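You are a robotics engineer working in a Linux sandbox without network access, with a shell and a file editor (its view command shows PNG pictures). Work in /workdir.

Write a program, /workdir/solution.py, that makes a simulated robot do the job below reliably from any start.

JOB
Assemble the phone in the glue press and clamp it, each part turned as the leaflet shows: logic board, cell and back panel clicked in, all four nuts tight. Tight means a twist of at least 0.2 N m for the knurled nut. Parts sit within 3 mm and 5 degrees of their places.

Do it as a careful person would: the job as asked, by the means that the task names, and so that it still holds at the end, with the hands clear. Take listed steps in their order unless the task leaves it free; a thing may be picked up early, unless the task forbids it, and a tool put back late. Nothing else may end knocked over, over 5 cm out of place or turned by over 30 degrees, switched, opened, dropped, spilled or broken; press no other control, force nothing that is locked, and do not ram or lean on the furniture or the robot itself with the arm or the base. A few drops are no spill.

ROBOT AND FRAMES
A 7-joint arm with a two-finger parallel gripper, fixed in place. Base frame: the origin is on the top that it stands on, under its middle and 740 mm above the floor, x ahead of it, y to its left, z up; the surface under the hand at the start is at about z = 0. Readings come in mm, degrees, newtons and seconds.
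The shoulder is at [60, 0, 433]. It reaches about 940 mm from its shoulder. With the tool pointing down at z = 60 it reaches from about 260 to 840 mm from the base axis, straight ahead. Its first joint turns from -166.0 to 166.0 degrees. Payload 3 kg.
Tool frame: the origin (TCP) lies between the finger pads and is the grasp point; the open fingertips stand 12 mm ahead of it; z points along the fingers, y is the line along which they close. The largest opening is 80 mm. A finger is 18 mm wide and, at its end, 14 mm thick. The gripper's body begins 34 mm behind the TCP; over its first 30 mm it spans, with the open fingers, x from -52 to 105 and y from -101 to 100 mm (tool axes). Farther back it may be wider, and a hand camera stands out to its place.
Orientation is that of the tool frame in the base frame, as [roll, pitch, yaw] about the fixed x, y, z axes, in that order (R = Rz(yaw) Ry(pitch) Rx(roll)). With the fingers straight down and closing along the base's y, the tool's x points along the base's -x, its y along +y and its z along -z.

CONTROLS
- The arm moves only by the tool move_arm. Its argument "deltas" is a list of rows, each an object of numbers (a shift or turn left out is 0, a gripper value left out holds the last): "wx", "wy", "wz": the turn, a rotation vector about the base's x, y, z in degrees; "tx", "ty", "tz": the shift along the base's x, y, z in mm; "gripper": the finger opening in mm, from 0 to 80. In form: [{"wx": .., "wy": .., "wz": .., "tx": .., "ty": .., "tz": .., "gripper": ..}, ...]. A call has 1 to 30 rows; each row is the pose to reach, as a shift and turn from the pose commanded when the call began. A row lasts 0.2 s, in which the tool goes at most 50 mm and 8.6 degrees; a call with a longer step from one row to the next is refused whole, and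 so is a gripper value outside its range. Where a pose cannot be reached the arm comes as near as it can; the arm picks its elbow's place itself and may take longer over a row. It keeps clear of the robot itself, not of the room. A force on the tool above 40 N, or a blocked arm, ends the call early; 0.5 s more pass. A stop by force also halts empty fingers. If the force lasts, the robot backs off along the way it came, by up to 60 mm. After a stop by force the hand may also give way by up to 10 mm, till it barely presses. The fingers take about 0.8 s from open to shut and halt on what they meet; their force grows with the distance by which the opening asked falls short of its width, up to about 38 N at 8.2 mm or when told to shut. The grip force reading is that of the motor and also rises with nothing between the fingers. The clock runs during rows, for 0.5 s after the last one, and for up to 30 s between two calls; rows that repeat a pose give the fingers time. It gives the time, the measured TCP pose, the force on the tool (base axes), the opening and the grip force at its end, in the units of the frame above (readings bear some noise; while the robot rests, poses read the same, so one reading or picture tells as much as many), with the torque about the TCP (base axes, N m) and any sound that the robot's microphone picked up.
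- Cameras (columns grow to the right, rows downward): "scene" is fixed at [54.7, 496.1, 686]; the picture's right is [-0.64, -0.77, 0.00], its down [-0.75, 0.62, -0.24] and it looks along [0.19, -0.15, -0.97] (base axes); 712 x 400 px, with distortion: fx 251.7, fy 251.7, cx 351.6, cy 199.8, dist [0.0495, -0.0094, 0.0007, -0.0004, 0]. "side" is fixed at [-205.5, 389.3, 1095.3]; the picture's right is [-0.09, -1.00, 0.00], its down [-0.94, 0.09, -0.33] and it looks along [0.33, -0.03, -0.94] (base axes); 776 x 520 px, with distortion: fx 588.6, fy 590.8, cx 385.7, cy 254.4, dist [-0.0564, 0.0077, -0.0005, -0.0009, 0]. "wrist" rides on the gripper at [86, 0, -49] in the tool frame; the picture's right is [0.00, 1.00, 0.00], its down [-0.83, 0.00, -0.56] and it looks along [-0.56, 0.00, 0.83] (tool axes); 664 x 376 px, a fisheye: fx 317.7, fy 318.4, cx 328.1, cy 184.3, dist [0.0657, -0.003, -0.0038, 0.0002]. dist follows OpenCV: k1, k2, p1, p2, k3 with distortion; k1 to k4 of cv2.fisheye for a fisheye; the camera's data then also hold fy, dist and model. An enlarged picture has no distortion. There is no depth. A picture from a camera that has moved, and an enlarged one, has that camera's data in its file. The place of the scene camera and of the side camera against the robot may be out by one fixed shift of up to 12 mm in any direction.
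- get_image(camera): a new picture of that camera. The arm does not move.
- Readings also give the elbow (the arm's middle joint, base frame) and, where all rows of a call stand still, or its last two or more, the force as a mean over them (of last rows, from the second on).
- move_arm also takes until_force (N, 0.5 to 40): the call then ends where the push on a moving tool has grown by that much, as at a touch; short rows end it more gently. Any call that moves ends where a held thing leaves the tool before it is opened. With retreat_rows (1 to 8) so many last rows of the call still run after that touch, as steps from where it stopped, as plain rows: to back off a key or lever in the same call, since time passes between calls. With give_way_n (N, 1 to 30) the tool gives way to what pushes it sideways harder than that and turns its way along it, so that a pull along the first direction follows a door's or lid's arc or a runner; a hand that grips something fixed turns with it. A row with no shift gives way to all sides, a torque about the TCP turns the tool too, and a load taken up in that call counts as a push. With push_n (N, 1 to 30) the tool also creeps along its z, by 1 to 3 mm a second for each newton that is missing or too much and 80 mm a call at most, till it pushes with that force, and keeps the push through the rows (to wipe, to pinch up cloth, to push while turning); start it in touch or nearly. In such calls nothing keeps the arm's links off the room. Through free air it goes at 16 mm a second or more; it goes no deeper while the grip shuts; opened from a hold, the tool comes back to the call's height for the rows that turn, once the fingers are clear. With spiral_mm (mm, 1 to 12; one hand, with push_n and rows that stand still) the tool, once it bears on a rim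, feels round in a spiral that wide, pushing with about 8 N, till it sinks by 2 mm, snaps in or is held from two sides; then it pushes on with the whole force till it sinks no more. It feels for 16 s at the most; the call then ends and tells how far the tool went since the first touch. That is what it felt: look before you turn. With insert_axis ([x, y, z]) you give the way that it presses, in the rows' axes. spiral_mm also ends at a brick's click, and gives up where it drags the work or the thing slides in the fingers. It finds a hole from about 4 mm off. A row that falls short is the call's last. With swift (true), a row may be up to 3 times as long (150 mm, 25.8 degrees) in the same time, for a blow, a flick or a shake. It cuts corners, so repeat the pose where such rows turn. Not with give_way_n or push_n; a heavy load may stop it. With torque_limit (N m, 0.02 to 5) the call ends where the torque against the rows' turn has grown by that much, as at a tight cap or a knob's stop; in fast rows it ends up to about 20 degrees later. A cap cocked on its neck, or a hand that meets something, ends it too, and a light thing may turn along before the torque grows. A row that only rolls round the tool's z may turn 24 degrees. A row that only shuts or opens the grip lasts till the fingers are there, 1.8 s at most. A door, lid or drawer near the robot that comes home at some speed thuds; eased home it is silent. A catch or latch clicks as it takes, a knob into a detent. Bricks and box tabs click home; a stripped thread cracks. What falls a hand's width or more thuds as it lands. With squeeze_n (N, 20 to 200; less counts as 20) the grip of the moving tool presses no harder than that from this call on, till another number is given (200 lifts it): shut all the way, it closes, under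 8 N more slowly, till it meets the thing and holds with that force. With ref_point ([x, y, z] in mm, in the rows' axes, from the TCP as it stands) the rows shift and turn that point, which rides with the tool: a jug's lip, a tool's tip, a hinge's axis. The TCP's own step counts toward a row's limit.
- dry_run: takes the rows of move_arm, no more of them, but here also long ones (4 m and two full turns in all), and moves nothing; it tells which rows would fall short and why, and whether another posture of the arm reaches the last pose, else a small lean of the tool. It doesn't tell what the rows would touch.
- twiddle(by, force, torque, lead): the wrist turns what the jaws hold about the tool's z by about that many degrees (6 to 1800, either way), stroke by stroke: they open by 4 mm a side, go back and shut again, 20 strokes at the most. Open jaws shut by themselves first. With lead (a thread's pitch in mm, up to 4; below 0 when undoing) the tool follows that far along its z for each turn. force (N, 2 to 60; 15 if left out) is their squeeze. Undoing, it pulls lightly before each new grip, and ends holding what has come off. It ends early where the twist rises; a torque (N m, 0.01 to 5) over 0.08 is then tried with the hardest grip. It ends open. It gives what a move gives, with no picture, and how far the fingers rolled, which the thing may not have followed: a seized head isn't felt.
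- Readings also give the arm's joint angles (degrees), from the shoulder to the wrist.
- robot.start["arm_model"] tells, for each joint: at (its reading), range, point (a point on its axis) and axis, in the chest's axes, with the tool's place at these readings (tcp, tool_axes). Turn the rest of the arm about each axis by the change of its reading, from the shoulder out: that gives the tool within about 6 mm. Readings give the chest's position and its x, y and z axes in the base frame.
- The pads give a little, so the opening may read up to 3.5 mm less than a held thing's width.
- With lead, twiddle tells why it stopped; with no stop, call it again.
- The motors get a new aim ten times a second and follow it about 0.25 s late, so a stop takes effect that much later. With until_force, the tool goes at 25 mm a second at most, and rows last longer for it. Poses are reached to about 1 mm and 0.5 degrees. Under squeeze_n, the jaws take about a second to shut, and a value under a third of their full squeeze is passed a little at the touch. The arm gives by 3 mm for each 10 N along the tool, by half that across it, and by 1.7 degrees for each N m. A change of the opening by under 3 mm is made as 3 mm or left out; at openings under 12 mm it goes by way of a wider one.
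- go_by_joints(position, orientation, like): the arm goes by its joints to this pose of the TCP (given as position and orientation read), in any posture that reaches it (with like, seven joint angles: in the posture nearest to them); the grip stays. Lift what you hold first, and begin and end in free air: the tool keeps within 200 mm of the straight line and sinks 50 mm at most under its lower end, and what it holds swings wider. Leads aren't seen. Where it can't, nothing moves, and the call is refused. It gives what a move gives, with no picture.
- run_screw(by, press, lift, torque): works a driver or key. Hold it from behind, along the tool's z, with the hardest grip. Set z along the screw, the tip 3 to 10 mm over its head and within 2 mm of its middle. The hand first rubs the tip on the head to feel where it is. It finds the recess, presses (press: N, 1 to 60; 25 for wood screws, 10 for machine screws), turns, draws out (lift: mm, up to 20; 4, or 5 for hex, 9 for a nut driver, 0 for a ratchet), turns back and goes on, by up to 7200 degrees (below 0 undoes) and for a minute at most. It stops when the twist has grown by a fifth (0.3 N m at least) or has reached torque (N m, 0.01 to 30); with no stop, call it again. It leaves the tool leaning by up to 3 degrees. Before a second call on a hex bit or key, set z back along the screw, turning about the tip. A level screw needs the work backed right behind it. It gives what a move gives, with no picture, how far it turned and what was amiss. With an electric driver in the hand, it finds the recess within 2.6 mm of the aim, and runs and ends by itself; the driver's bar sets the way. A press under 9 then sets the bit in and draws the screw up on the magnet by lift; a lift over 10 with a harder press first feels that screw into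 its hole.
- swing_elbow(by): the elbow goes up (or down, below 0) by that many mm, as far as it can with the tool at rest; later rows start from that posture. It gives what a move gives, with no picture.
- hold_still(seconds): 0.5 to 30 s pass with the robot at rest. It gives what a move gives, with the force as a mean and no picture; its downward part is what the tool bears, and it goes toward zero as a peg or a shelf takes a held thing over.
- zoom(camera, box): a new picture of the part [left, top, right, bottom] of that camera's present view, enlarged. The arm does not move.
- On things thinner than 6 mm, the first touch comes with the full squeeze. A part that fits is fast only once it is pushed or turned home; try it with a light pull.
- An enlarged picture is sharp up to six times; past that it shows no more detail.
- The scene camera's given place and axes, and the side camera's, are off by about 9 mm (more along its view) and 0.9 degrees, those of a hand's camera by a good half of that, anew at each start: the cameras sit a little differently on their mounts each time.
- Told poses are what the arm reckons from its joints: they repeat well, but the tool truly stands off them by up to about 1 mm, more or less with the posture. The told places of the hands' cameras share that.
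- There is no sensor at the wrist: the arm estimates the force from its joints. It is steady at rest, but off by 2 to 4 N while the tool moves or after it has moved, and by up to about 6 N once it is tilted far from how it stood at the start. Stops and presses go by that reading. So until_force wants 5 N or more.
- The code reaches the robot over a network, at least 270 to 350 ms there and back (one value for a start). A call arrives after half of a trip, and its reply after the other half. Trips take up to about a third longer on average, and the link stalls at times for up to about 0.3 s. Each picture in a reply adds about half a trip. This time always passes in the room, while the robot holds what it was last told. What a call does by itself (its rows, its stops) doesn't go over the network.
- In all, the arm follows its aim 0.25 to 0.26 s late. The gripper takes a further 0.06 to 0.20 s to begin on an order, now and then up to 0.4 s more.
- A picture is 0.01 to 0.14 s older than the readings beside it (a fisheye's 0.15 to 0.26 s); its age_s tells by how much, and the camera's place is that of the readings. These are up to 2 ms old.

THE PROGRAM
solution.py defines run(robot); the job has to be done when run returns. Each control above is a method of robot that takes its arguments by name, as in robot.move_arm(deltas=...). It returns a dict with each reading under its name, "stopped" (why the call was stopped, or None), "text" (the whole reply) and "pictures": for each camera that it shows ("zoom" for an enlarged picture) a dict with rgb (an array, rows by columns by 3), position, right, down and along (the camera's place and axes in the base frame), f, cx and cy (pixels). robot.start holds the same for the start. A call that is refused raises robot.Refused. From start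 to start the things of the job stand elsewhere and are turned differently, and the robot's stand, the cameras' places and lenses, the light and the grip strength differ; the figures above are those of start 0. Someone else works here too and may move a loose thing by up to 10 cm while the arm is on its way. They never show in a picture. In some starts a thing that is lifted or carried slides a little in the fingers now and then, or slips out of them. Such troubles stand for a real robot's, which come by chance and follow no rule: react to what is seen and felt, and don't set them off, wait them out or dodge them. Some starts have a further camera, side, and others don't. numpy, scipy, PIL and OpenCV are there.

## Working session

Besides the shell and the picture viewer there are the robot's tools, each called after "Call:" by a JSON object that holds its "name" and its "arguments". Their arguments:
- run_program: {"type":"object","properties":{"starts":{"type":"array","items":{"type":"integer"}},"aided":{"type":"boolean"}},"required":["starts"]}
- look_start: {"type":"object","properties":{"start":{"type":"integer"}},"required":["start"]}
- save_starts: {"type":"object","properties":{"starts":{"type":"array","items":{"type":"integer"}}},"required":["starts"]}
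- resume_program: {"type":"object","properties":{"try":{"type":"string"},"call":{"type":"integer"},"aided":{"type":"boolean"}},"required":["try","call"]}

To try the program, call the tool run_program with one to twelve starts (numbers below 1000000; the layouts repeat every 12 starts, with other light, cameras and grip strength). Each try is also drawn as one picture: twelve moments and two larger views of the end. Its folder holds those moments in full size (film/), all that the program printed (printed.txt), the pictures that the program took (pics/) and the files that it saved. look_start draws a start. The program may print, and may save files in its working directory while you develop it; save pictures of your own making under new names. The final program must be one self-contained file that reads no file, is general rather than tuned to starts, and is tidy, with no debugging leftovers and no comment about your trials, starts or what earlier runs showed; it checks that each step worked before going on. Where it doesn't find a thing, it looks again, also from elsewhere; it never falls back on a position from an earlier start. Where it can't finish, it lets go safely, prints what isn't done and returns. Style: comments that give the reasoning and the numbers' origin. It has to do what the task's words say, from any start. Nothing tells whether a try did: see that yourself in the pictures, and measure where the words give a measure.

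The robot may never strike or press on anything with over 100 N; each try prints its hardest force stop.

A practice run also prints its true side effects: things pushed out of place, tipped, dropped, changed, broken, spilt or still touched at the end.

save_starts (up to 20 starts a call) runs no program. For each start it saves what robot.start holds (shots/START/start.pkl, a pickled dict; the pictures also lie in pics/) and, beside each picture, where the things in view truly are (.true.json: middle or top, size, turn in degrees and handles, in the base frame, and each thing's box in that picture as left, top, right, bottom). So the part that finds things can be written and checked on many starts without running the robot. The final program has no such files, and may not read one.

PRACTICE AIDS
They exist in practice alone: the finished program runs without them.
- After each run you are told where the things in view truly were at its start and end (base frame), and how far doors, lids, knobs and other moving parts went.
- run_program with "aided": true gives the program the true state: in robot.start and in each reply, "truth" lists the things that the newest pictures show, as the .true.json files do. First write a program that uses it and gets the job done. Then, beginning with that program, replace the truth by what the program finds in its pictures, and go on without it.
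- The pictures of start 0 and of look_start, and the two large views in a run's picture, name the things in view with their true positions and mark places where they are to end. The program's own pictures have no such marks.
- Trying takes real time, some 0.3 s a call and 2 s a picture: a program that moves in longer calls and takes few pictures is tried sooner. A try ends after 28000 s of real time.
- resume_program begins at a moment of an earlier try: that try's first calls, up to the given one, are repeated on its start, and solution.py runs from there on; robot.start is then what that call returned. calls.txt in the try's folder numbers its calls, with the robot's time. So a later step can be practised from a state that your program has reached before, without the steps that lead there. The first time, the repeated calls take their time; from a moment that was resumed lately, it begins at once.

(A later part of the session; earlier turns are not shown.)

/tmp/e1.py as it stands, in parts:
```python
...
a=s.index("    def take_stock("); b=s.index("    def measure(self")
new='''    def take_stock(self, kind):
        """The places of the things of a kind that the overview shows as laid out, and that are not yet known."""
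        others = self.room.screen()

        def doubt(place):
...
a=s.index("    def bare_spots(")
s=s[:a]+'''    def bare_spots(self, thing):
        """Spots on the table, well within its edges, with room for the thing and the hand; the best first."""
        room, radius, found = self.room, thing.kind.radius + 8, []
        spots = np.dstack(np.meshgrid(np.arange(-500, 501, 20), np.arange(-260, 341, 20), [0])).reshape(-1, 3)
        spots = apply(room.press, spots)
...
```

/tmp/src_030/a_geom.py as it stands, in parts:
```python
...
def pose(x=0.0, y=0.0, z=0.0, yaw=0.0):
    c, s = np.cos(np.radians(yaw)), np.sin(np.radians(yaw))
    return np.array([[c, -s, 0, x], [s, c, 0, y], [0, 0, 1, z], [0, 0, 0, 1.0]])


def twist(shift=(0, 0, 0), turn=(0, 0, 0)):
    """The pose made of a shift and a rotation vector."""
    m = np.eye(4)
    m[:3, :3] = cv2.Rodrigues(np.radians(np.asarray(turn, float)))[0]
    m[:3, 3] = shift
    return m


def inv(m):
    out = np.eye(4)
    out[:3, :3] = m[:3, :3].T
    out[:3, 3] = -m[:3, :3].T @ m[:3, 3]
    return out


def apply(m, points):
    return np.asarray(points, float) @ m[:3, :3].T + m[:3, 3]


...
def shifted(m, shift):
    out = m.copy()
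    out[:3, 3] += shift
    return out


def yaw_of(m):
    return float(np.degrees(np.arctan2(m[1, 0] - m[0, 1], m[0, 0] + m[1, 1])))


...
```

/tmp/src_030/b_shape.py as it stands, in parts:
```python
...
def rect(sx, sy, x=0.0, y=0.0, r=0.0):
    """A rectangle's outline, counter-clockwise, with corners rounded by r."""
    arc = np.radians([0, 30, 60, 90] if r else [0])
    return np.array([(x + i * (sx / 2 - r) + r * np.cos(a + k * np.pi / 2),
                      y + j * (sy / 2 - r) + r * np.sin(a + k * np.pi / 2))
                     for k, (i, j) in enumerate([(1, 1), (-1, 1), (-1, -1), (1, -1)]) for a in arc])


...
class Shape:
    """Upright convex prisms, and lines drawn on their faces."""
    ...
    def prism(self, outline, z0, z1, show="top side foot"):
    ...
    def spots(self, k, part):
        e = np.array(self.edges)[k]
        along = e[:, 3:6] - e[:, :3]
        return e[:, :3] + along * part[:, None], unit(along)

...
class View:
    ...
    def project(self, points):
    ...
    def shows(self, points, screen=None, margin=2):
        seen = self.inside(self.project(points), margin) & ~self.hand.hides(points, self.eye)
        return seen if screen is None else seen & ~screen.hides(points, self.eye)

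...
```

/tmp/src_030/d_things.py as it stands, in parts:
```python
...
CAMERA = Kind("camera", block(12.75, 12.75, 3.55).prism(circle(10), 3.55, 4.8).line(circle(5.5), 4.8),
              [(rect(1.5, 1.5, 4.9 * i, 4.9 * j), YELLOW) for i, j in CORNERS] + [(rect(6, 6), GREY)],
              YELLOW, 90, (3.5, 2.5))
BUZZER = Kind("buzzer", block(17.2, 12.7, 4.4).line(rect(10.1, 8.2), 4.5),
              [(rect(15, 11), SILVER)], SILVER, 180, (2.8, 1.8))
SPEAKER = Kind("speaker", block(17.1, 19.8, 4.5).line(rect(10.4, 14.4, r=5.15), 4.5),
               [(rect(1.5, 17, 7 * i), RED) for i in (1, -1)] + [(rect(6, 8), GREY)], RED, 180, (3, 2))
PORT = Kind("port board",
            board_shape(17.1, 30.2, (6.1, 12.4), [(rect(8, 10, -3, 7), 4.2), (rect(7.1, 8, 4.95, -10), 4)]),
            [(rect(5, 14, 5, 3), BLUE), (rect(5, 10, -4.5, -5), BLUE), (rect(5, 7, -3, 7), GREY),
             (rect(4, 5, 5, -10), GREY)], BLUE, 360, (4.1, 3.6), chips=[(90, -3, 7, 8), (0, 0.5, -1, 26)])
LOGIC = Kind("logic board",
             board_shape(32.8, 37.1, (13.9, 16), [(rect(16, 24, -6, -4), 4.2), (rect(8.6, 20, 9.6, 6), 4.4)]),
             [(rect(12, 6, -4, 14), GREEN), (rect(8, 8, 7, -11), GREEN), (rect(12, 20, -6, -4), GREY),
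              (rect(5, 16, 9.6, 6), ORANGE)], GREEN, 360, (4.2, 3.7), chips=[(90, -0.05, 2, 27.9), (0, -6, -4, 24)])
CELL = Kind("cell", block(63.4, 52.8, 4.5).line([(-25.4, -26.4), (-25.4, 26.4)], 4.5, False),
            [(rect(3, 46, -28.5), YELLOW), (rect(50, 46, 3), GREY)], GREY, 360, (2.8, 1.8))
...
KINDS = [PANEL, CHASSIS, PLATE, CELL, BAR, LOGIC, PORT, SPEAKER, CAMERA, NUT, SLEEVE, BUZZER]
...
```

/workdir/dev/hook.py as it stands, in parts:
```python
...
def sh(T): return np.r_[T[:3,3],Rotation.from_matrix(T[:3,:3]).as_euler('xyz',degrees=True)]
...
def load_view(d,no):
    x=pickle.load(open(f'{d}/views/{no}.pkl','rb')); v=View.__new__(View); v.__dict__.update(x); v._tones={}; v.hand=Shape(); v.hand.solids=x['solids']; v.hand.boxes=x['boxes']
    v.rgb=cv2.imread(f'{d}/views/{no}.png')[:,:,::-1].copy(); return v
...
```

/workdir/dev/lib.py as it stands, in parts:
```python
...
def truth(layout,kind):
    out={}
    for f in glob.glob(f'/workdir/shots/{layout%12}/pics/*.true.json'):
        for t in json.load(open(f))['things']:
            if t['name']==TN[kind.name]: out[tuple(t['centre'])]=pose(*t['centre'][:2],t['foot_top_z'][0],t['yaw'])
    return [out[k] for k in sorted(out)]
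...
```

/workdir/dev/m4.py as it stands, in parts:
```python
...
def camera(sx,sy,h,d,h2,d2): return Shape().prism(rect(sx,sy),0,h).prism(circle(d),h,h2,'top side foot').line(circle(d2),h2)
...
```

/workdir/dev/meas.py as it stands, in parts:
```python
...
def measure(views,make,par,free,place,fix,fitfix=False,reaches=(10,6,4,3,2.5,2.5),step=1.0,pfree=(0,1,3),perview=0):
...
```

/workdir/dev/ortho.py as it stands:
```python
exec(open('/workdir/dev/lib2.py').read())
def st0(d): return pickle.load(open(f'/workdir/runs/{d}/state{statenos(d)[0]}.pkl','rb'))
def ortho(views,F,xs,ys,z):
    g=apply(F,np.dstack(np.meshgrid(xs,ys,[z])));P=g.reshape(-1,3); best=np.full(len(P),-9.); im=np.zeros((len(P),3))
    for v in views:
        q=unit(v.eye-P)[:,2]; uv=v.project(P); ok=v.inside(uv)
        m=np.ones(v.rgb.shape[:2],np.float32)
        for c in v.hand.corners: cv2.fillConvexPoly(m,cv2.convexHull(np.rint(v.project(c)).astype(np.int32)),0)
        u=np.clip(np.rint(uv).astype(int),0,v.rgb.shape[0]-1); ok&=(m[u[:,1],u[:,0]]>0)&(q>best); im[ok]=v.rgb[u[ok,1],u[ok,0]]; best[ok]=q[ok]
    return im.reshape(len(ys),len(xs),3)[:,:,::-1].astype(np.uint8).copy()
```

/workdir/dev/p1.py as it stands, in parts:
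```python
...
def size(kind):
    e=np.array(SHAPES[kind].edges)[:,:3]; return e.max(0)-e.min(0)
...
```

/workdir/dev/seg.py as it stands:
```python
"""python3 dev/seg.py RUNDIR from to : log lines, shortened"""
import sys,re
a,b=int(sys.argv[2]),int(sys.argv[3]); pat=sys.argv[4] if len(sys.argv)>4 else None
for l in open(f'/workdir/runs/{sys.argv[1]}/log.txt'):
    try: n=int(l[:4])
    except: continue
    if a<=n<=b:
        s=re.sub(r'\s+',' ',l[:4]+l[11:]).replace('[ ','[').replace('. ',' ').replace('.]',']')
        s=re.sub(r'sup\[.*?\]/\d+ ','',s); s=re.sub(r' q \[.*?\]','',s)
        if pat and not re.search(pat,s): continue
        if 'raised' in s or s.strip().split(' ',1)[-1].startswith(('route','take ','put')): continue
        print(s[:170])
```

View /workdir/v/a.png

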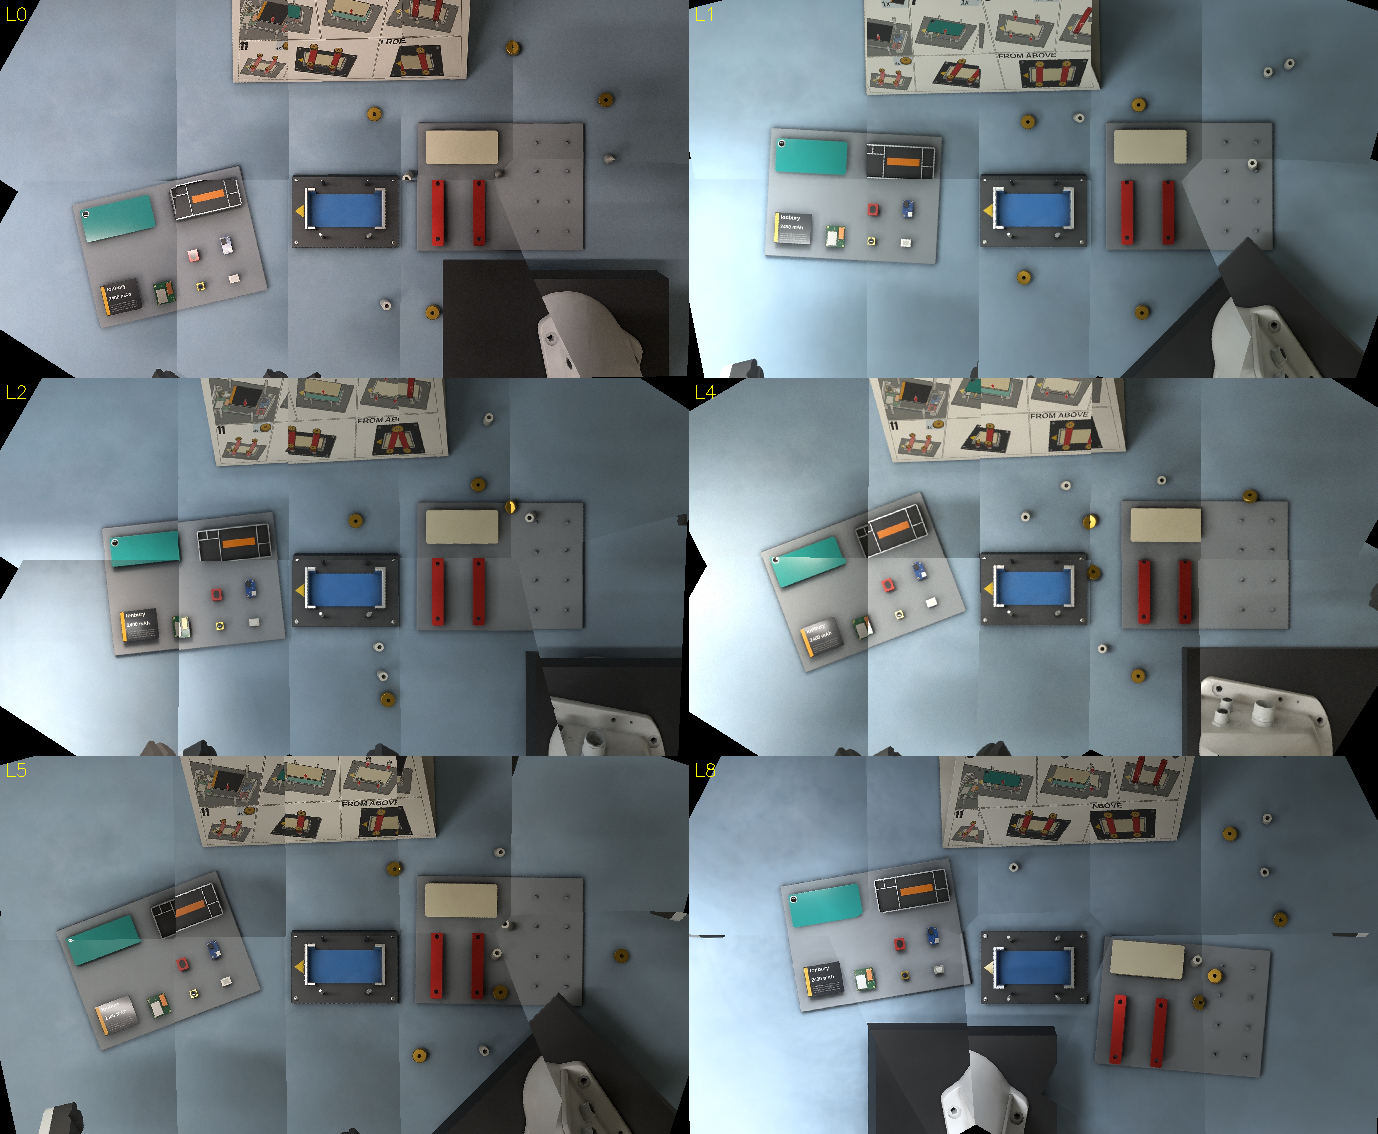

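```bash
cd /workdir && cat > /tmp/a.py <<'E'
exec(open('dev/ortho.py').read())
# parts' places relative to panel-chassis frame / plate frame
A=[];B=[]
for n in range(12):
    P={k.name:truth(n,k) for k in KINDS if k.period}
    try:
        c=P['chassis'][0]; A.append(np.array([sh(inv(c)@P[k][0])[[0,1,5]] for k in ('camera','buzzer','speaker','port board','logic board','cell','back panel')]))
    except IndexError: pass
    try:
        c=P['pressure plate'][0]; B.append(np.array(sorted([sh(inv(c)@b)[[0,1,5]].tolist() for b in P['bar']])))
    except IndexError: pass
print(np.mean(A,0),np.std(A,0).max(0),len(A)); B=[b for b in B if len(b)==2]; print(np.mean(B,0),np.std(B,0).max(0),len(B))
E
python3 /tmp/a.py; for s in 48 58 59; do grep -h "leads" runs/030_start$s/log.txt | awk 'length>70' | grep -v '\->' | cut -c1-110 | tail -1; done
```

```text
[[ -40.31 -149.99    0.  ]
 [  19.56 -150.07    0.  ]
 [ -40.09  -95.02    0.  ]
 [  19.87  -90.19    0.  ]
 [-110.11 -144.73    0.  ]
 [-185.16 -134.54    0.  ]
 [-159.84    0.43    0.  ]] [0.98 0.89 0.  ] 12
[[ -39.92 -123.12    0.  ]
 [  30.11 -123.25    0.  ]] [0.46 0.44 0.  ] 12
1116   2249  leads [1094, 1096, 1098, 1100, 1102, 1104, 1106, 1108, 1110, 1112]
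1464   2978  leads [1438, 1440, 1442, 1444, 1446, 1448, 1450, 1452, 1454, 1456]
```

```bash
cd /workdir && cat > /tmp/a.py <<'E'
exec(open('dev/ortho.py').read())
d='030_start48'; st=st0(d); V=[load_view(d,n) for n in range(1094,1114,2)]
T={n:p for n,p,i in st['things']}
ims=[]
for k,x0,x1,y0,y1 in (('chassis',-250,90,-200,60),('pressure plate',-100,240,-200,60)):
    F=pose(*T[k][:2,3],0,yaw_of(T[k]))
    im=ortho(V,F,np.arange(x0,x1,.5),np.arange(y1,y0,-.5),16)
    im=np.clip((im.astype(float)-60)*2,0,255).astype(np.uint8)
    for x in range(x0+10,x1,20): cv2.putText(im,str(x),(int((x-x0)*2)-10,10),0,.3,(0,255,255),1); im[14:20,int((x-x0)*2)]=(0,255,255)
    for y in range(y0+20,y1,20): cv2.putText(im,str(y),(0,int((y1-y)*2)+3),0,.3,(0,255,255),1); im[int((y1-y)*2),28:34]=(0,255,255)
    ims.append(im)
cv2.imwrite('v/a.png',np.hstack(ims))
E
python3 /tmp/a.py; cat dev/meas.py | head -50; cat src/b_shape.py | sed -n 1,110p
```

```text
import sys,pickle,glob
sys.path.insert(0,'/workdir/dev')
exec(open('/workdir/src/a_geom.py').read()); exec(open('/workdir/src/b_shape.py').read())
from mont import mont
from scipy.optimize import least_squares
np.set_printoptions(precision=2,suppress=True,linewidth=150)
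def load(f): return pickle.load(open(glob.glob(f)[0],'rb'))
def draw(v,P,col=(0,255,0),im=None):
    im=v.rgb[:,:,::-1].copy() if im is None else im
    for u in v.project(P):
        if v.inside(u): im[int(round(u[1])),int(round(u[0]))]=col
    return im
def measure(views,make,par,free,place,fix,fitfix=False,reaches=(10,6,4,3,2.5,2.5),step=1.0,pfree=(0,1,3),perview=0):
    par=dict(par); place=np.array(place,float); fix=np.array(fix,float); pfree=list(pfree); pv=np.zeros((len(views),3))
    def unpack(x):
        p=dict(par); p.update(zip(free,x[:len(free)])); pl=place.copy(); n=len(free); pl[pfree]=x[n:n+len(pfree)]; n+=len(pfree)
        fx=x[n:n+6] if fitfix else fix; n+=6*fitfix
        return p,pl,fx,(x[n:].reshape(-1,3) if perview else pv)
    for reach in reaches:
        sh=make(**par); T=pose(*place); obs=[]
        for v,d in zip(views,pv):
            v.camera=shifted(v.told,d)@twist(fix[:3],fix[3:]); k,fr=sh.pick(apply(inv(T),v.eye),step); P,D=sh.spots(k,fr)
            uv,n,w=v.find_edges(apply(T,P),D@T[:3,:3].T,reach); m=w>0.05; obs.append((k[m],fr[m],uv[m],n[m],np.sqrt(w[m])))
        def res(x):
            p,pl,fx,pv=unpack(x); s=make(**p); T=pose(*pl); r=[]
            for v,d,(k,fr,uv,n,w) in zip(views,pv,obs):
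                r.append(((v.project(apply(T,s.spots(k,fr)[0]),shifted(v.told,d)@twist(fx[:3],fx[3:]))-uv)*n).sum(1)*w)
            if perview: r+= [pv.ravel()/perview*.3]*10
            return np.concatenate(r)
        x0=np.r_[[par[k] for k in free],place[pfree],fix if fitfix else [],pv.ravel() if perview else []]
        s=least_squares(res,x0,loss='cauchy',f_scale=reach/5,max_nfev=8,diff_step=None,x_scale='jac'); par,place,fix,pv=unpack(s.x)
    print('med res',np.median(np.abs(s.fun)).round(3),'place',place,'fix',fix); print({k:round(float(par[k]),2) for k in free})
    if perview: print(pv.tolist() if 0 else ' '.join(str(d) for d in pv))
    sh=make(**par); T=pose(*place); ims=[]
    for v,d in zip(views,pv):
        v.camera=shifted(v.told,d)@twist(fix[:3],fix[3:]); ims.append(draw(v,apply(T,sh.seen(apply(inv(T),v.eye),.4)[0])))
    return par,place,fix,ims
# ----------------------------------------------------------------------------
# Shapes: what a thing's edges are, and which of them an eye can see.
# ----------------------------------------------------------------------------


def rect(sx, sy, x=0.0, y=0.0, r=0.0):
    """A rectangle's outline, counter-clockwise, with corners rounded by r."""
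    arc = np.radians([0, 30, 60, 90] if r else [0])
    return np.array([(x + i * (sx / 2 - r) + r * np.cos(a + k * np.pi / 2),
                      y + j * (sy / 2 - r) + r * np.sin(a + k * np.pi / 2))
                     for k, (i, j) in enumerate([(1, 1), (-1, 1), (-1, -1), (1, -1)]) for a in arc])


def circle(d, x=0.0, y=0.0, n=24):
    a = np.arange(n) * 2 * np.pi / n
    r = d / 2 * (1 + (np.pi / n) ** 2 / 3)      # the polygon then has the circle's mean radius
    return np.c_[x + r * np.cos(a), y + r * np.sin(a)]


def at_height(outline, z):
    return np.c_[outline, np.full(len(outline), float(z))]


def skin(low, high, step):
    """Points all over the faces of a box."""
    ticks = [np.linspace(a, b, int((b - a) / step) + 2) for a, b in zip(low, high)]
    points = np.stack(np.meshgrid(*ticks), -1).reshape(-1, 3)
    return points[((points == low) | (points == high)).any(1)]


class Shape:
    """Upright convex prisms, and lines drawn on their faces."""

    def __init__(self):
        self.edges = []     # start, end, the two faces' normals, 1 if seen only as an outline
        self.solids = []    # planes (normal, offset) that bound each prism
        self.corners = []   # each prism's corners
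        self.boxes = np.zeros((0, 2, 3))    # their least and greatest coordinates

    def line(self, outline, z, closed=True, facing=1.0):
        p = at_height(np.asarray(outline, float), z)
        for a, b in zip(p, np.roll(p, -1, 0) if closed else p[1:]):
            self.edges.append(np.r_[a, b, UP * facing, UP * facing, 0])
        return self

    def prism(self, outline, z0, z1, show="top side foot"):
        low, high = at_height(outline, z0), at_height(outline, z1)
        along = np.roll(low, -1, 0) - low
        out = unit(np.cross(along, UP))
        for k in range(len(low)):
            j = (k + 1) % len(low)
            if "top" in show:
                self.edges.append(np.r_[high[k], high[j], UP, out[k], "chamfered" in show])
            if "foot" in show:
                self.edges.append(np.r_[low[k], low[j], -UP, out[k], "chamfered" in show])
            if "side" in show:
                self.edges.append(np.r_[low[k], high[k], out[k - 1], out[k], len(low) > 4])
        planes = np.vstack([np.c_[out, (out * low).sum(1)], [0, 0, 1, z1], [0, 0, -1, -z0]])
        return self._solid(planes, np.vstack([low, high]))

    def _solid(self, planes, corners):
        self.solids.append(planes)
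        self.corners.append(corners)
        self.boxes = np.vstack([self.boxes, [[corners.min(0), corners.max(0)]]])
        return self

    def add(self, other, place=np.eye(4), edges=True):
        """Take in another shape, either whole or only as something that hides."""
        for s, corners in zip(other.solids, other.corners):
            n = s[:, :3] @ place[:3, :3].T
            self._solid(np.c_[n, s[:, 3] + n @ place[:3, 3]], apply(place, corners))
        if edges:
            e, turn = np.array(other.edges), place[:3, :3].T
            self.edges += list(np.c_[apply(place, e[:, :3]), apply(place, e[:, 3:6]),
                                     e[:, 6:9] @ turn, e[:, 9:12] @ turn, e[:, 12]])
        return self

    @property
    def length(self):
        e = np.array(self.edges)
        return np.linalg.norm(e[:, 3:6] - e[:, :3], axis=1).sum()

    def _near(self, points, reach):
        """The solids whose boxes come within that reach of the points' box."""
        low, high = points.min(0) - reach, points.max(0) + reach
        return [self.solids[k] for k in np.flatnonzero(((self.boxes[:, 0] < high) & (self.boxes[:, 1] > low)).all(1))]

    def distance(self, points, most=15.0):
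        """How far each point lies outside the solids, up to `most` (less than the true distance near corners)."""
        least = np.full(len(points), most)
        for s in self._near(points, most):
            least = np.minimum(least, (s[:, :3] @ points.T - s[:, 3:]).max(0))
        return least

    def heights(self, points):
        """The level of the highest solid at each point's x and y, or the table's."""
        tops = np.zeros(len(points))
        for s in self._near(points, (0, 0, 2000)):
            rise = np.where(np.abs(s[:, 2]) < 1e-9, 1e-9, s[:, 2])
            z = (s[:, 3] - points[:, :2] @ s[:, :2].T) / rise
            top = z[:, rise > 0].min(1)
            tops = np.maximum(tops, top * (top > z[:, rise < 0].max(1)))
        return tops

    def hides(self, points, eye):
        hidden = np.zeros(len(points), bool)
        for s in self._near(np.vstack([points, eye]), 0):
            # Clip each line of sight by the solid, shrunk so that an edge does not hide itself.
            depth = points @ s[:, :3].T - s[:, 3] + 0.05
            rate = (eye - points) @ s[:, :3].T
```

View /workdir/v/a.png

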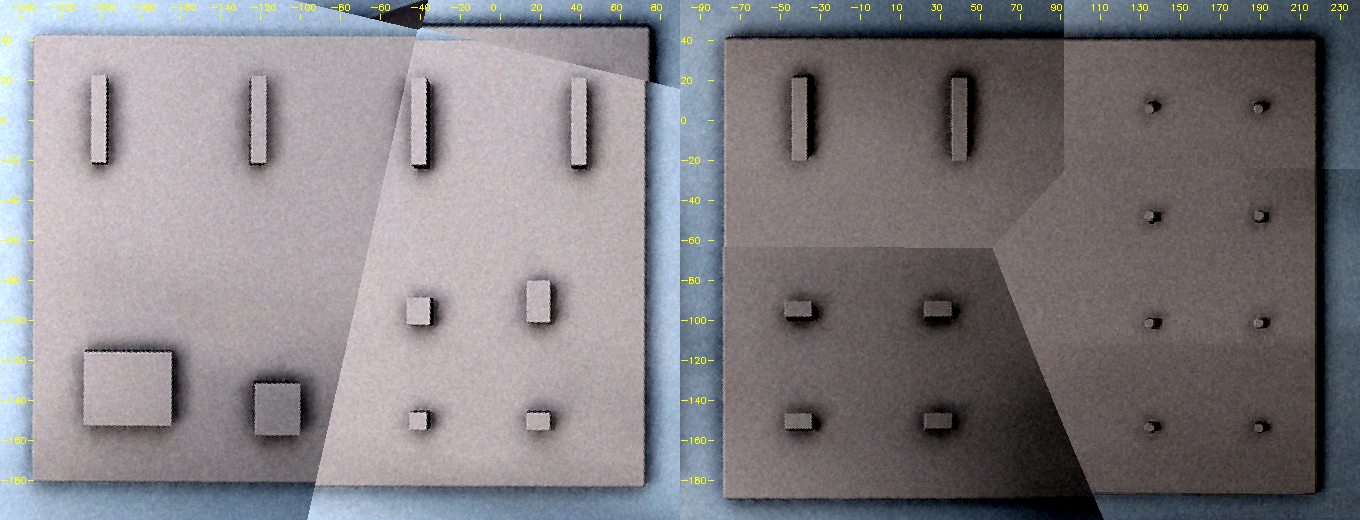

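```bash
cd /workdir && cat > /tmp/a.py <<'E'
exec(open('dev/ortho.py').read())
src=open('dev/meas.py').read(); exec(src[src.index('def draw'):])
def tray1(x0,x1,y0,y1,t,h,rw,rl,k):
    s=Shape().prism(rect(x1-x0,y1-y0,(x0+x1)/2,(y0+y1)/2),0,t,'top')
    for x in (-200,-120,-40,40): s.prism(rect(rw,rl,x,0),t,h,'top')
    for K,x,y in ((CAMERA,-40,-150),(BUZZER,20,-150),(SPEAKER,-40,-95),(PORT,20,-90),(LOGIC,-110,-145),(CELL,-185,-135)): s.prism(rect(*K.size[:2]*k,x,y),t,h,'top')
    return s
def tray2(x0,x1,y0,y1,t,h,rw,rl,bw,bl,by,bd,px,qx,py,dy,ph,pd):
    s=Shape().prism(rect(x1-x0,y1-y0,(x0+x1)/2,(y0+y1)/2),0,t,'top')
    for x in (-40,40): s.prism(rect(rw,rl,x,0),t,h,'top')
    for x in (-40,30):
        for j in (1,-1): s.prism(rect(bw,bl,x,by+j*bd),t,h,'top')
    for x in (px,qx):
        for j in range(4): s.prism(rect(pd,pd,x,py-j*dy),t,ph,'top')
    return s
for d,nos in (('030_start48',range(1094,1114,2)),('030_start58',range(1438,1458,2))):
    st=st0(d); V=[load_view(d,n) for n in nos]; T={n:p for n,p,i in st['things']}
    for v in V: v.told=v.camera.copy()
    for k,mk,par in (('chassis',tray1,dict(x0=-235,x1=75,y0=-185,y1=45,t=8,h=16,rw=8,rl=43,k=.7)),('pressure plate',tray2,dict(x0=-80,x1=220,y0=-188,y1=42,t=8,h=16,rw=8,rl=42,bw=14,bl=8,by=-123,bd=28,px=135,qx=190,py=7,dy=53.3,ph=14,pd=5))):
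        r=measure(V,mk,par,list(par),[*T[k][:2,3],0,yaw_of(T[k])],np.zeros(6),reaches=(6,4,3,2.5))
        print('   from',T[k][:2,3],yaw_of(T[k]))
E
python3 /tmp/a.py; cat src/c_fit.py | sed -n 1,50p; sed -n 147,232p src/f_find.py
```

```text
def descend(shape, guess, views, spread, reaches, screen, start):
    """From `start`, find the edges within each reach in turn, and move the shape onto them by least squares."""
    # Each picture's told place is steady to about 0.1 mm, so the views may shift against each other by that.
    prior = np.r_[spread[:3], np.radians(spread[3:]), np.full(3 * len(views), 0.12)]
    x = np.r_[apply(inv(guess), start[:3, 3]), np.radians(turn_between(np.eye(4), inv(guess) @ start)),
              np.zeros(3 * len(views))]
    own = x[6:].reshape(-1, 3)
    place, support = start, 0.0
    for reach in reaches:
        found = []
        for view, off in zip(views, own):
            scale = view.scale(place[:3, 3])
            points, along = shape.seen(apply(inv(place), view.eye), max(shape.length / 900, 3 / scale))
            keep = view.shows(apply(place, points), screen, 6)
            points, along, pixels = points[keep], along[keep] @ place[:3, :3].T, max(2.5, reach * scale)
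            found.append((points, pixels) + view.find_edges(apply(place, points) + off, along, pixels))
        if sum(len(f[0]) for f in found) < 12:
            return place, 0.0
        for _ in range(3):
            normal, pull, hits = np.diag(prior ** -2.0), -x / prior ** 2, []
            for k, (view, (points, pixels, uv, n, weight)) in enumerate(zip(views, found)):
                p = apply(place, points) + own[k]
                seen = view.project(p)
                miss = ((uv - seen) * n).sum(1)
                g = np.stack([((view.project(p + 0.01 * e) - seen) * n).sum(1) / 0.01 for e in np.eye(3)], 1)
                rows = np.zeros((len(p), len(x)))
                rows[:, :6] = np.c_[g @ guess[:3, :3], np.cross(p - place[:3, 3], g) @ guess[:3, :3]]
                rows[:, 6 + 3 * k:9 + 3 * k] = g
                # An edge is found to 0.4 px and known to 0.05 mm; neighbours err alike, so 40 count at most.
                noise = 0.4 ** 2 + (0.05 * view.scale(place[:3, 3])) ** 2
                w = weight / (1 + (4 * miss / pixels) ** 2) / noise / max(1, len(p) / 40)
                normal += rows.T @ (rows * w[:, None])
                pull += rows.T @ (w * miss)
                hits.append(np.minimum(1, 2 * weight) * (miss ** 2 < 6 * noise))
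            x += np.linalg.solve(normal, pull)
            place = guess @ twist(x[:3], np.degrees(x[3:6]))
            support = float(np.concatenate(hits).mean())
    return place, support


def fit(shape, guess, views, spread, screen=None, enough=0.8, tries=8):
    """The pose at which the shape's edges lie on those in the pictures, and the share of them that do.

    spread: how far off the guess may be, as standard deviations along and about its own axes.
    screen: a shape, in the base frame, that hides parts of this one; each view brings its own fingers.
    Edges that run side by side can trap the fit, so it starts anew nearby till the share is enough.
    """
    spread, dice = np.array(spread, float), np.random.default_rng(0)
    reaches = [r for r in (6, 4, 3, 2) if r <= 1.5 * spread[:3].max()] + [1.5, 1, 0.6, 0.4]
    best = descend(shape, guess, views, spread, reaches, screen, guess)
def surest(found):
    return max(found, key=lambda f: f[1])


def better(first, second, margin=0.08):
    """The second finding if it is clearly the surer one, else the first."""
    return second if second[1] > first[1] + margin else first


def judge(kind, guess, views, screen, spread, tries):
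    """The pose that the edges give, and how sure that is by edges and colours, 0 to 1."""
    place, support = fit(kind.shape, guess, views, spread, screen, 0.8, tries)
    return place, support * paint_match(kind, place, views, screen) ** 0.5


def upright(kind, place):
    return pose(*(apply(place, kind.middle) - kind.middle), yaw_of(place))


def examine(kind, guess, views, screen, enough=0.7):
    """The pose of a thing near the guess and how sure that is. Short of enough, it may be tipped."""
    level, loose = (3, 3, 5, 1, 1, 4), (3, 3, 4, 10, 10, 5)
    best = judge(kind, upright(kind, guess), views, screen, level, 4)
    if kind.period == 360:
        best = surest([best, judge(kind, upright(kind, best[0]) @ pose(yaw=180), views, screen, level, 4)])
    if 0.12 < best[1] < enough or tilt_of(guess) > 5:
        starts = [guess] + [kind.turned(upright(kind, best[0]), pose(yaw=yaw)[:3, 0] * tip)
                            for tip in ((15,) if kind.period else (22, 48)) for yaw in range(0, 360, 45)]
        tipped = surest(judge(kind, start, views, screen, loose, 1) for start in starts)
        best = better(best, surest([tipped, judge(kind, tipped[0], views, screen, loose, 5)]))
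    return best


def slides(shape, grip, view, radius):
    """The poses to which a held shape has most likely slid. The pads let it shift in their plane and pivot."""
    blur, hits = round(max(1, 0.25 * view.scale(grip[:3, 3])), 1), []
    field = edge_field(view.tones(blur) * np.float32(blur))
    shifts = np.dstack(np.meshgrid(np.arange(-10, 10, 0.6), np.arange(-7, 7, 0.6))) @ grip[:3, (0, 2)].T
    for pivot in np.arange(-33, 33, min(3, 45 / radius)):       # its ends move by 0.8 mm a step
        turned = grip @ twist(turn=(0, pivot, 0))
        points, along = shape.seen(apply(inv(turned), view.eye), shape.length / 250)
        points, along = apply(turned, points), along @ turned[:3, :3].T
        keep = view.shows(points)
        scores = agreement(view, field, points[keep] + shifts[:, :, None], along[keep]).sum(2) / (keep.sum() + 10)
        hits += [(score, shifted(turned, shifts[at])) for score, at in peaks(scores, 3, 2, 0.05)]
    return [place for _, place in sorted(hits, key=lambda hit: -hit[0])[:8]]


def find_held(kind, place, grip, view):
    """The pose of a thing that was at the place in the fingers, and how sure that is. `grip` is between the pads."""
    shape = Shape().add(kind.shape, inv(grip) @ place)

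    def weigh(start, spread, tries):
        moved, support = fit(shape, start, [view], spread, None, 0.8, tries)
        moved = moved @ inv(grip) @ place
        return moved, support * paint_match(kind, moved, [view], None) ** 0.25

    still = weigh(grip, (0.5, 1, 0.3, 1, 1, 1.5), 4)
    if still[1] > 0.8:
        return still
    slid = [weigh(start, (0.7, 0.7, 0.7, 1, 2, 1.5), 2) for start in slides(shape, grip, view, kind.radius)]
    return better(still, surest(slid + [still]), 0.06)


def showing(views, point, screen):
    return [view for view in views if view.shows(point[None], screen, 10)[0]]


def sightings(kind, views, screen, doubt):
    """The likeliest places of the things of a kind as they are laid out. doubt(place) lowers the score of a place."""
    hits = [(place, score * doubt(place)) for view in views
            for score, place in search(kind, view, *view.field(), kind.level, kind.count + 3)
            if showing([view], apply(place, kind.middle), screen)]
    found = []
    for guess, score in sorted(hits, key=lambda hit: -hit[1]):
        if score < 0.2 or len(found) == kind.count + 4 or sum(sure > 0.6 for _, sure in found) == kind.count:
            break
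        middle = apply(guess, kind.middle)
        if all(norm((middle - apply(place, kind.middle))[:2]) > 0.6 * min(kind.size[:2]) for place, _ in found):
            enough = 0.55 if len(found) < kind.count else 0
            place, sure = examine(kind, guess, showing(views, middle, screen), screen, enough)
            found.append((place, sure * score ** 0.5))
    return [place for place, sure in sorted(found, key=lambda f: -f[1])[:kind.count] if sure > 0.25]


def bareness(views, grid):Traceback (most recent call last):
  File "/tmp/a.py", line 20, in <module>
    r=measure(V,mk,par,list(par),[*T[k][:2,3],0,yaw_of(T[k])],np.zeros(6),reaches=(6,4,3,2.5))
  File "<string>", line 24, in measure
    return func(*args, **kwargs)
    vector_fun = VectorFunction(
        fun_wrapped,
    ...<6 lines>...
        workers=workers
    )
    self._update_fun()
    ~~~~~~~~~~~~~~~~^^
    self.f = self.fun_wrapped(xp_copy(self.x))
             ~~~~~~~~~~~~~~~~^^^^^^^^^^^^^^^^^
    return np.atleast_1d(self.fun(x))
                         ~~~~~~~~^^^
    return self.f(x, *self.args, **self.kwargs)
           ~~~~~~^^^^^^^^^^^^^^^^^^^^^^^^^^^^^^
  File "<string>", line 20, in res
TypeError: View.project() takes 2 positional arguments but 3 were given
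```

```bash
cd /workdir && python3 - <<'E'
s=open('/tmp/a.py').read()
s=s.replace("exec(src[src.index('def draw'):])","exec(src[src.index('def draw'):].replace('v.project(apply(T,s.spots(k,fr)[0]),shifted(v.told,d)@twist(fx[:3],fx[3:]))','v.project(apply(T,s.spots(k,fr)[0]))').replace('m=w>0.05','m=(w>0.05)&v.shows(apply(T,P))'))")
open('/tmp/a.py','w').write(s)
E
python3 /tmp/a.py
```

```text
med res 0.277 place [252.2  653.98   0.   -76.96] fix [0. 0. 0. 0. 0. 0.]
{'x0': -234.16, 'x1': 74.12, 'y0': -184.08, 'y1': 44.33, 't': 7.71, 'h': 15.83, 'rw': 7.7, 'rl': 43.32, 'k': 0.7}
   from [252.68 653.37] -76.70348951537055
med res 0.293 place [351.28 191.58   0.   -89.87] fix [0. 0. 0. 0. 0. 0.]
{'x0': -79.66, 'x1': 219.66, 'y0': -189.01, 'y1': 40.88, 't': 7.14, 'h': 16.33, 'rw': 7.74, 'rl': 41.29, 'bw': 13.64, 'bl': 7.68, 'by': -122.77, 'bd': 27.95, 'px': 134.98, 'qx': 190.08, 'py': 5.93, 'dy': 53.29, 'ph': 12.43, 'pd': 4.64}
   from [350.76 190.64] -89.87204549024644
med res 0.303 place [ 645.49 -260.96    0.    177.11] fix [0. 0. 0. 0. 0. 0.]
{'x0': -235.17, 'x1': 74.18, 'y0': -185.81, 'y1': 44.53, 't': 7.45, 'h': 16.41, 'rw': 7.82, 'rl': 43.61, 'k': 0.7}
   from [ 644.89 -260.88] 177.15717593549743
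med res 0.478 place [ 201.13 -338.86    0.    178.34] fix [0. 0. 0. 0. 0. 0.]
{'x0': -79.69, 'x1': 219.62, 'y0': -190.35, 'y1': 41.61, 't': 6.52, 'h': 15.32, 'rw': 8.01, 'rl': 41.61, 'bw': 15.3, 'bl': 7.93, 'by': -123.26, 'bd': 27.99, 'px': 135.61, 'qx': 190.25, 'py': 5.32, 'dy': 53.27, 'ph': 12.6, 'pd': 6.16}
   from [ 200.55 -338.45] 178.0417228880046
```

```bash
cd /workdir && python3 dev/seg.py 030_start50 263 385 | grep -v "move_arm\|settle" | head -50; echo; python3 dev/seg.py 030_start49 336 430 | grep -v "settle" | head -60
```

```text
 263 ## DROPPED port board from [400 -244 68] press [43 8 21] TRUE [408.0, -240.0, 21.0] t 178 y -87.00 263 
 263 seek port board [399.9 -243.82 66.22] 
 267 locate -> [265, 267] [400 -244 34] [409 -241 21] t177 merit 0.57 TRUE [408 -240 21] t178 y-87 [6s] 
 267 seek -> FOUND [409 -241 21] 177 TRUE [408 -240 21] t178 y-87 sure 0.00 [6s] 
 267 way_to_take -> NONE w 0 
 267 way_to_take -> NONE w 0 
 271 measure -> True [269, 271] [408.76 -240.21 23.75 178.91 10.44 93.11] sure 0.78 TRUE [408 -240 21] t178 y-87 
 271 way_to_take -> NONE w 0 
 271 way_to_take -> NONE w 0 
 271 drag 
 271 way_to_touch -> cost 0.0 lean 0 drop 0.0 [41.9 8.7 36.9 180 0 134.6] 
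 271 slide [1.39 7.88 0 ] 
 276 touch -> 22.44 
 278 trouble: it had to be dragged clear 
 279 seek port board [410.15 -232.33 23.75] 
 283 locate -> [281, 283] [410 -233 22] [411 -234 26] t167 merit 0.45 TRUE [409 -233 21] t180 y-87 [6s] 
 283 seek -> FOUND [411 -234 26] 167 TRUE [409 -233 21] t180 y-87 sure 0.00 [6s] 
 283 way_to_take -> NONE w 0 
 283 way_to_take -> cost 25.9 lean 12 drop 0.0 w 17.10 [-0 -0 -11 -0 -24 90] 
 286 measure -> True [286] [410.85 -234.39 24.74 163.4 0.78 -85.96] sure 0.57 TRUE [409 -233 21] t180 y-87 
 288 measure -> False [286, 288] [410.85 -234.39 24.74 163.4 0.78 -85.96] sure 0.00 TRUE [409 -233 21] t180 y-87 
 288 measure -> False [288] [410.85 -234.39 24.74 163.4 0.78 -85.96] sure 0.00 TRUE [409 -233 21] t180 y-87 
 288 trouble: it is not where it was seen 
 290 seek port board [410.85 -234.39 24.74] 
 294 locate -> [292, 294] [410 -234 23] [410 -234 21] t175 merit 0.54 TRUE [409 -233 21] t180 y-87 [6s] 
 294 seek -> FOUND [410 -234 21] 175 TRUE [409 -233 21] t180 y-87 sure 0.00 [7s] 
 294 way_to_take -> NONE w 0 
 294 way_to_take -> NONE w 0 
 298 measure -> False [296, 298] [410.3 -233.44 23.28 179.11 -4.97 -86.71] sure 0.00 TRUE [409 -233 21] t180 y-87 
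 298 measure -> False [298] [410.3 -233.44 23.28 179.11 -4.97 -86.71] sure 0.00 TRUE [409 -233 21] t180 y-87 
 298 trouble: it is not where it was seen 
 300 seek port board [410.3 -233.44 23.28] 
 304 locate -> [302, 304] [410 -234 21] [410 -234 21] t179 merit 0.55 TRUE [409 -233 21] t180 y-87 [7s] 
 304 seek -> FOUND [410 -234 21] 179 TRUE [409 -233 21] t180 y-87 sure 0.00 [7s] 
 304 way_to_take -> NONE w 0 
 304 way_to_take -> NONE w 0 
 308 measure -> False [306, 308] [409.67 -233.59 23.43 179.88 0.9 -86.41] sure 0.00 TRUE [409 -233 21] t180 y-87 
 308 measure -> False [308] [409.67 -233.59 23.43 179.88 0.9 -86.41] sure 0.00 TRUE [409 -233 21] t180 y-87 
 308 trouble: it is not where it was seen 
 310 seek port board [409.67 -233.59 23.43] 
 314 locate -> [312, 314] [410 -234 21] [410 -233 21] t176 merit 0.52 TRUE [409 -233 21] t180 y-87 [7s] 
 314 seek -> FOUND [410 -233 21] 176 TRUE [409 -233 21] t180 y-87 sure 0.00 [8s] 
 314 way_to_take -> NONE w 0 
 314 way_to_take -> NONE w 0 
 318 measure -> False [316, 318] [410.42 -233.27 23.22 179.16 -3.54 -86.6 ] sure 0.00 TRUE [409 -233 21] t180 y-87 
 318 measure -> False [318] [410.42 -233.27 23.22 179.16 -3.54 -86.6 ] sure 0.00 TRUE [409 -233 21] t180 y-87 
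 318 trouble: it is not where it was seen 
 320 seek port board [410.42 -233.27 23.22] 
 324 locate -> [322, 324] [410 -233 21] [410 -233 20] t178 merit 0.53 TRUE [409 -233 21] t180 y-87 [7s] 
 324 seek -> FOUND [410 -233 20] 178 TRUE [409 -233 21] t180 y-87 sure 0.00 [7s] 

 336 ## DROPPED port board from [417 80 70] press [23 2 20] TRUE [431.0, 102.0, 20.0] t 180 y 59.00 336 
 336 seek port board [417.03 79.88 68.21] 
 340 locate -> [338, 340] [417 80 34] [430 102 20] t180 merit 0.71 TRUE [431 102 20] t180 y59 [7s] 
 340 seek -> FOUND [430 102 20] 180 TRUE [431 102 20] t180 y59 sure 0.00 [7s] 
 340 way_to_take -> NONE w 0 
 340 way_to_take -> NONE w 0 
 344 measure -> False [342, 344] [429.98 102.2 22.31 179.93 0.14 -121.09] sure 0.00 TRUE [431 102 20] t180 y59 
 344 measure -> False [344] [429.98 102.2 22.31 179.93 0.14 -121.09] sure 0.00 TRUE [431 102 20] t180 y59 
 344 trouble: it is not where it was seen 
 345 seek port board [429.98 102.2 22.31] 
 349 locate -> [347, 349] [430 102 20] [430 102 20] t178 merit 0.72 TRUE [431 102 20] t180 y59 [7s] 
 349 seek -> FOUND [430 102 20] 178 TRUE [431 102 20] t180 y59 sure 0.00 [7s] 
 349 way_to_take -> NONE w 0 
 349 way_to_take -> NONE w 0 
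 353 measure -> False [351, 353] [429.6 102.02 21.98 179.3 -1.37 -121.05] sure 0.00 TRUE [431 102 20] t180 y59 
 353 measure -> False [353] [429.6 102.02 21.98 179.3 -1.37 -121.05] sure 0.00 TRUE [431 102 20] t180 y59 
 353 trouble: it is not where it was seen 
 354 seek port board [429.6 102.02 21.98] 
 358 locate -> [356, 358] [430 102 20] [430 102 21] t179 merit 0.67 TRUE [431 102 20] t180 y59 [7s] 
 358 seek -> FOUND [430 102 21] 179 TRUE [431 102 20] t180 y59 sure 0.00 [7s] 
 358 way_to_take -> NONE w 0 
 358 way_to_take -> NONE w 0 
 362 measure -> True [360, 362] [430.28 101.96 23.18 179.9 0.34 58.99] sure 0.77 TRUE [431 102 20] t180 y59 
 362 way_to_take -> NONE w 0 
 362 way_to_take -> NONE w 0 
 362 drag 
 362 way_to_touch -> cost 0.0 lean 0 drop 0.0 [24 1.5 35 180 0 17.7] 
 362 slide [13.79 11.57 0 ] 
 366  move_arm along as the tool got [430.3 101.9 34.3] [0.8 -0.1 0.7] gap 0.00 
 367  move_arm along as the tool got [430.3 101.9 34.3] [1.6 0.4 0.5] gap 0.00 
 367 touch -> 22.05 
 369 trouble: it had to be dragged clear 
 370 seek port board [444.07 113.53 23.18] 
 374 locate -> [372, 374] [444 114 21] [441 112 20] t179 merit 0.69 TRUE [442 111 20] t180 y59 [7s] 
 374 seek -> FOUND [441 112 20] 179 TRUE [442 111 20] t180 y59 sure 0.00 [7s] 
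 374 way_to_take -> NONE w 0 
 374 way_to_take -> cost 35.2 lean 7 drop 0.0 w 17.10 [0 12 -9 0 8 -90] 
 377 measure -> False [377] [441.49 112.24 21.85 178.69 -0.23 -120.1 ] sure 0.00 TRUE [442 111 20] t180 y59 
 379 measure -> False [377, 379] [441.49 112.24 21.85 178.69 -0.23 -120.1 ] sure 0.00 TRUE [442 111 20] t180 y59 
 379 measure -> False [379] [441.49 112.24 21.85 178.69 -0.23 -120.1 ] sure 0.00 TRUE [442 111 20] t180 y59 
 379 trouble: it is not where it was seen 
 381 seek port board [441.49 112.24 21.85] 
 385 locate -> [383, 385] [441 112 20] [441 111 20] t177 merit 0.65 TRUE [442 111 20] t180 y59 [6s] 
 385 seek -> FOUND [441 111 20] 177 TRUE [442 111 20] t180 y59 sure 0.00 [7s] 
 385 way_to_take -> NONE w 0 
 385 way_to_take -> NONE w 0 
 389 measure -> False [387, 389] [441.24 111.45 22.34 179.67 -2.71 -120.73] sure 0.00 TRUE [442 111 20] t180 y59 
 389 measure -> False [389] [441.24 111.45 22.34 179.67 -2.71 -120.73] sure 0.00 TRUE [442 111 20] t180 y59 
 389 trouble: it is not where it was seen 
 391 seek port board [441.24 111.45 22.34] 
 395 locate -> [393, 395] [441 111 20] [441 112 20] t178 merit 0.68 TRUE [442 111 20] t180 y59 [7s] 
 395 seek -> FOUND [441 112 20] 178 TRUE [442 111 20] t180 y59 sure 0.00 [7s] 
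 395 way_to_take -> NONE w 0 
 395 way_to_take -> NONE w 0 
 399 measure -> True [397, 399] [441.43 111.43 22.6 -179.85 0.23 59.4 ] sure 0.74 TRUE [442 111 20] t180 y59 
 399 way_to_take -> NONE w 0 
 399 way_to_take -> cost 29.7 lean 8 drop 0.0 w 17.10 [0 0 -9 0 -8 -90] 
 402 locate -> [397, 399, 402] [441 111 21] [441 112 20] t179 merit 0.70 TRUE [442 111 20] t180 y59 [10s] 
 402 measure -> True [397, 399, 402] [441.41 111.59 22.54 -179.89 0.25 59.4 ] sure 0.68 TRUE [442 111 20] t180 y59 [10s] 
 408 grasp -> gap 16.20 17.10 40.60 
```

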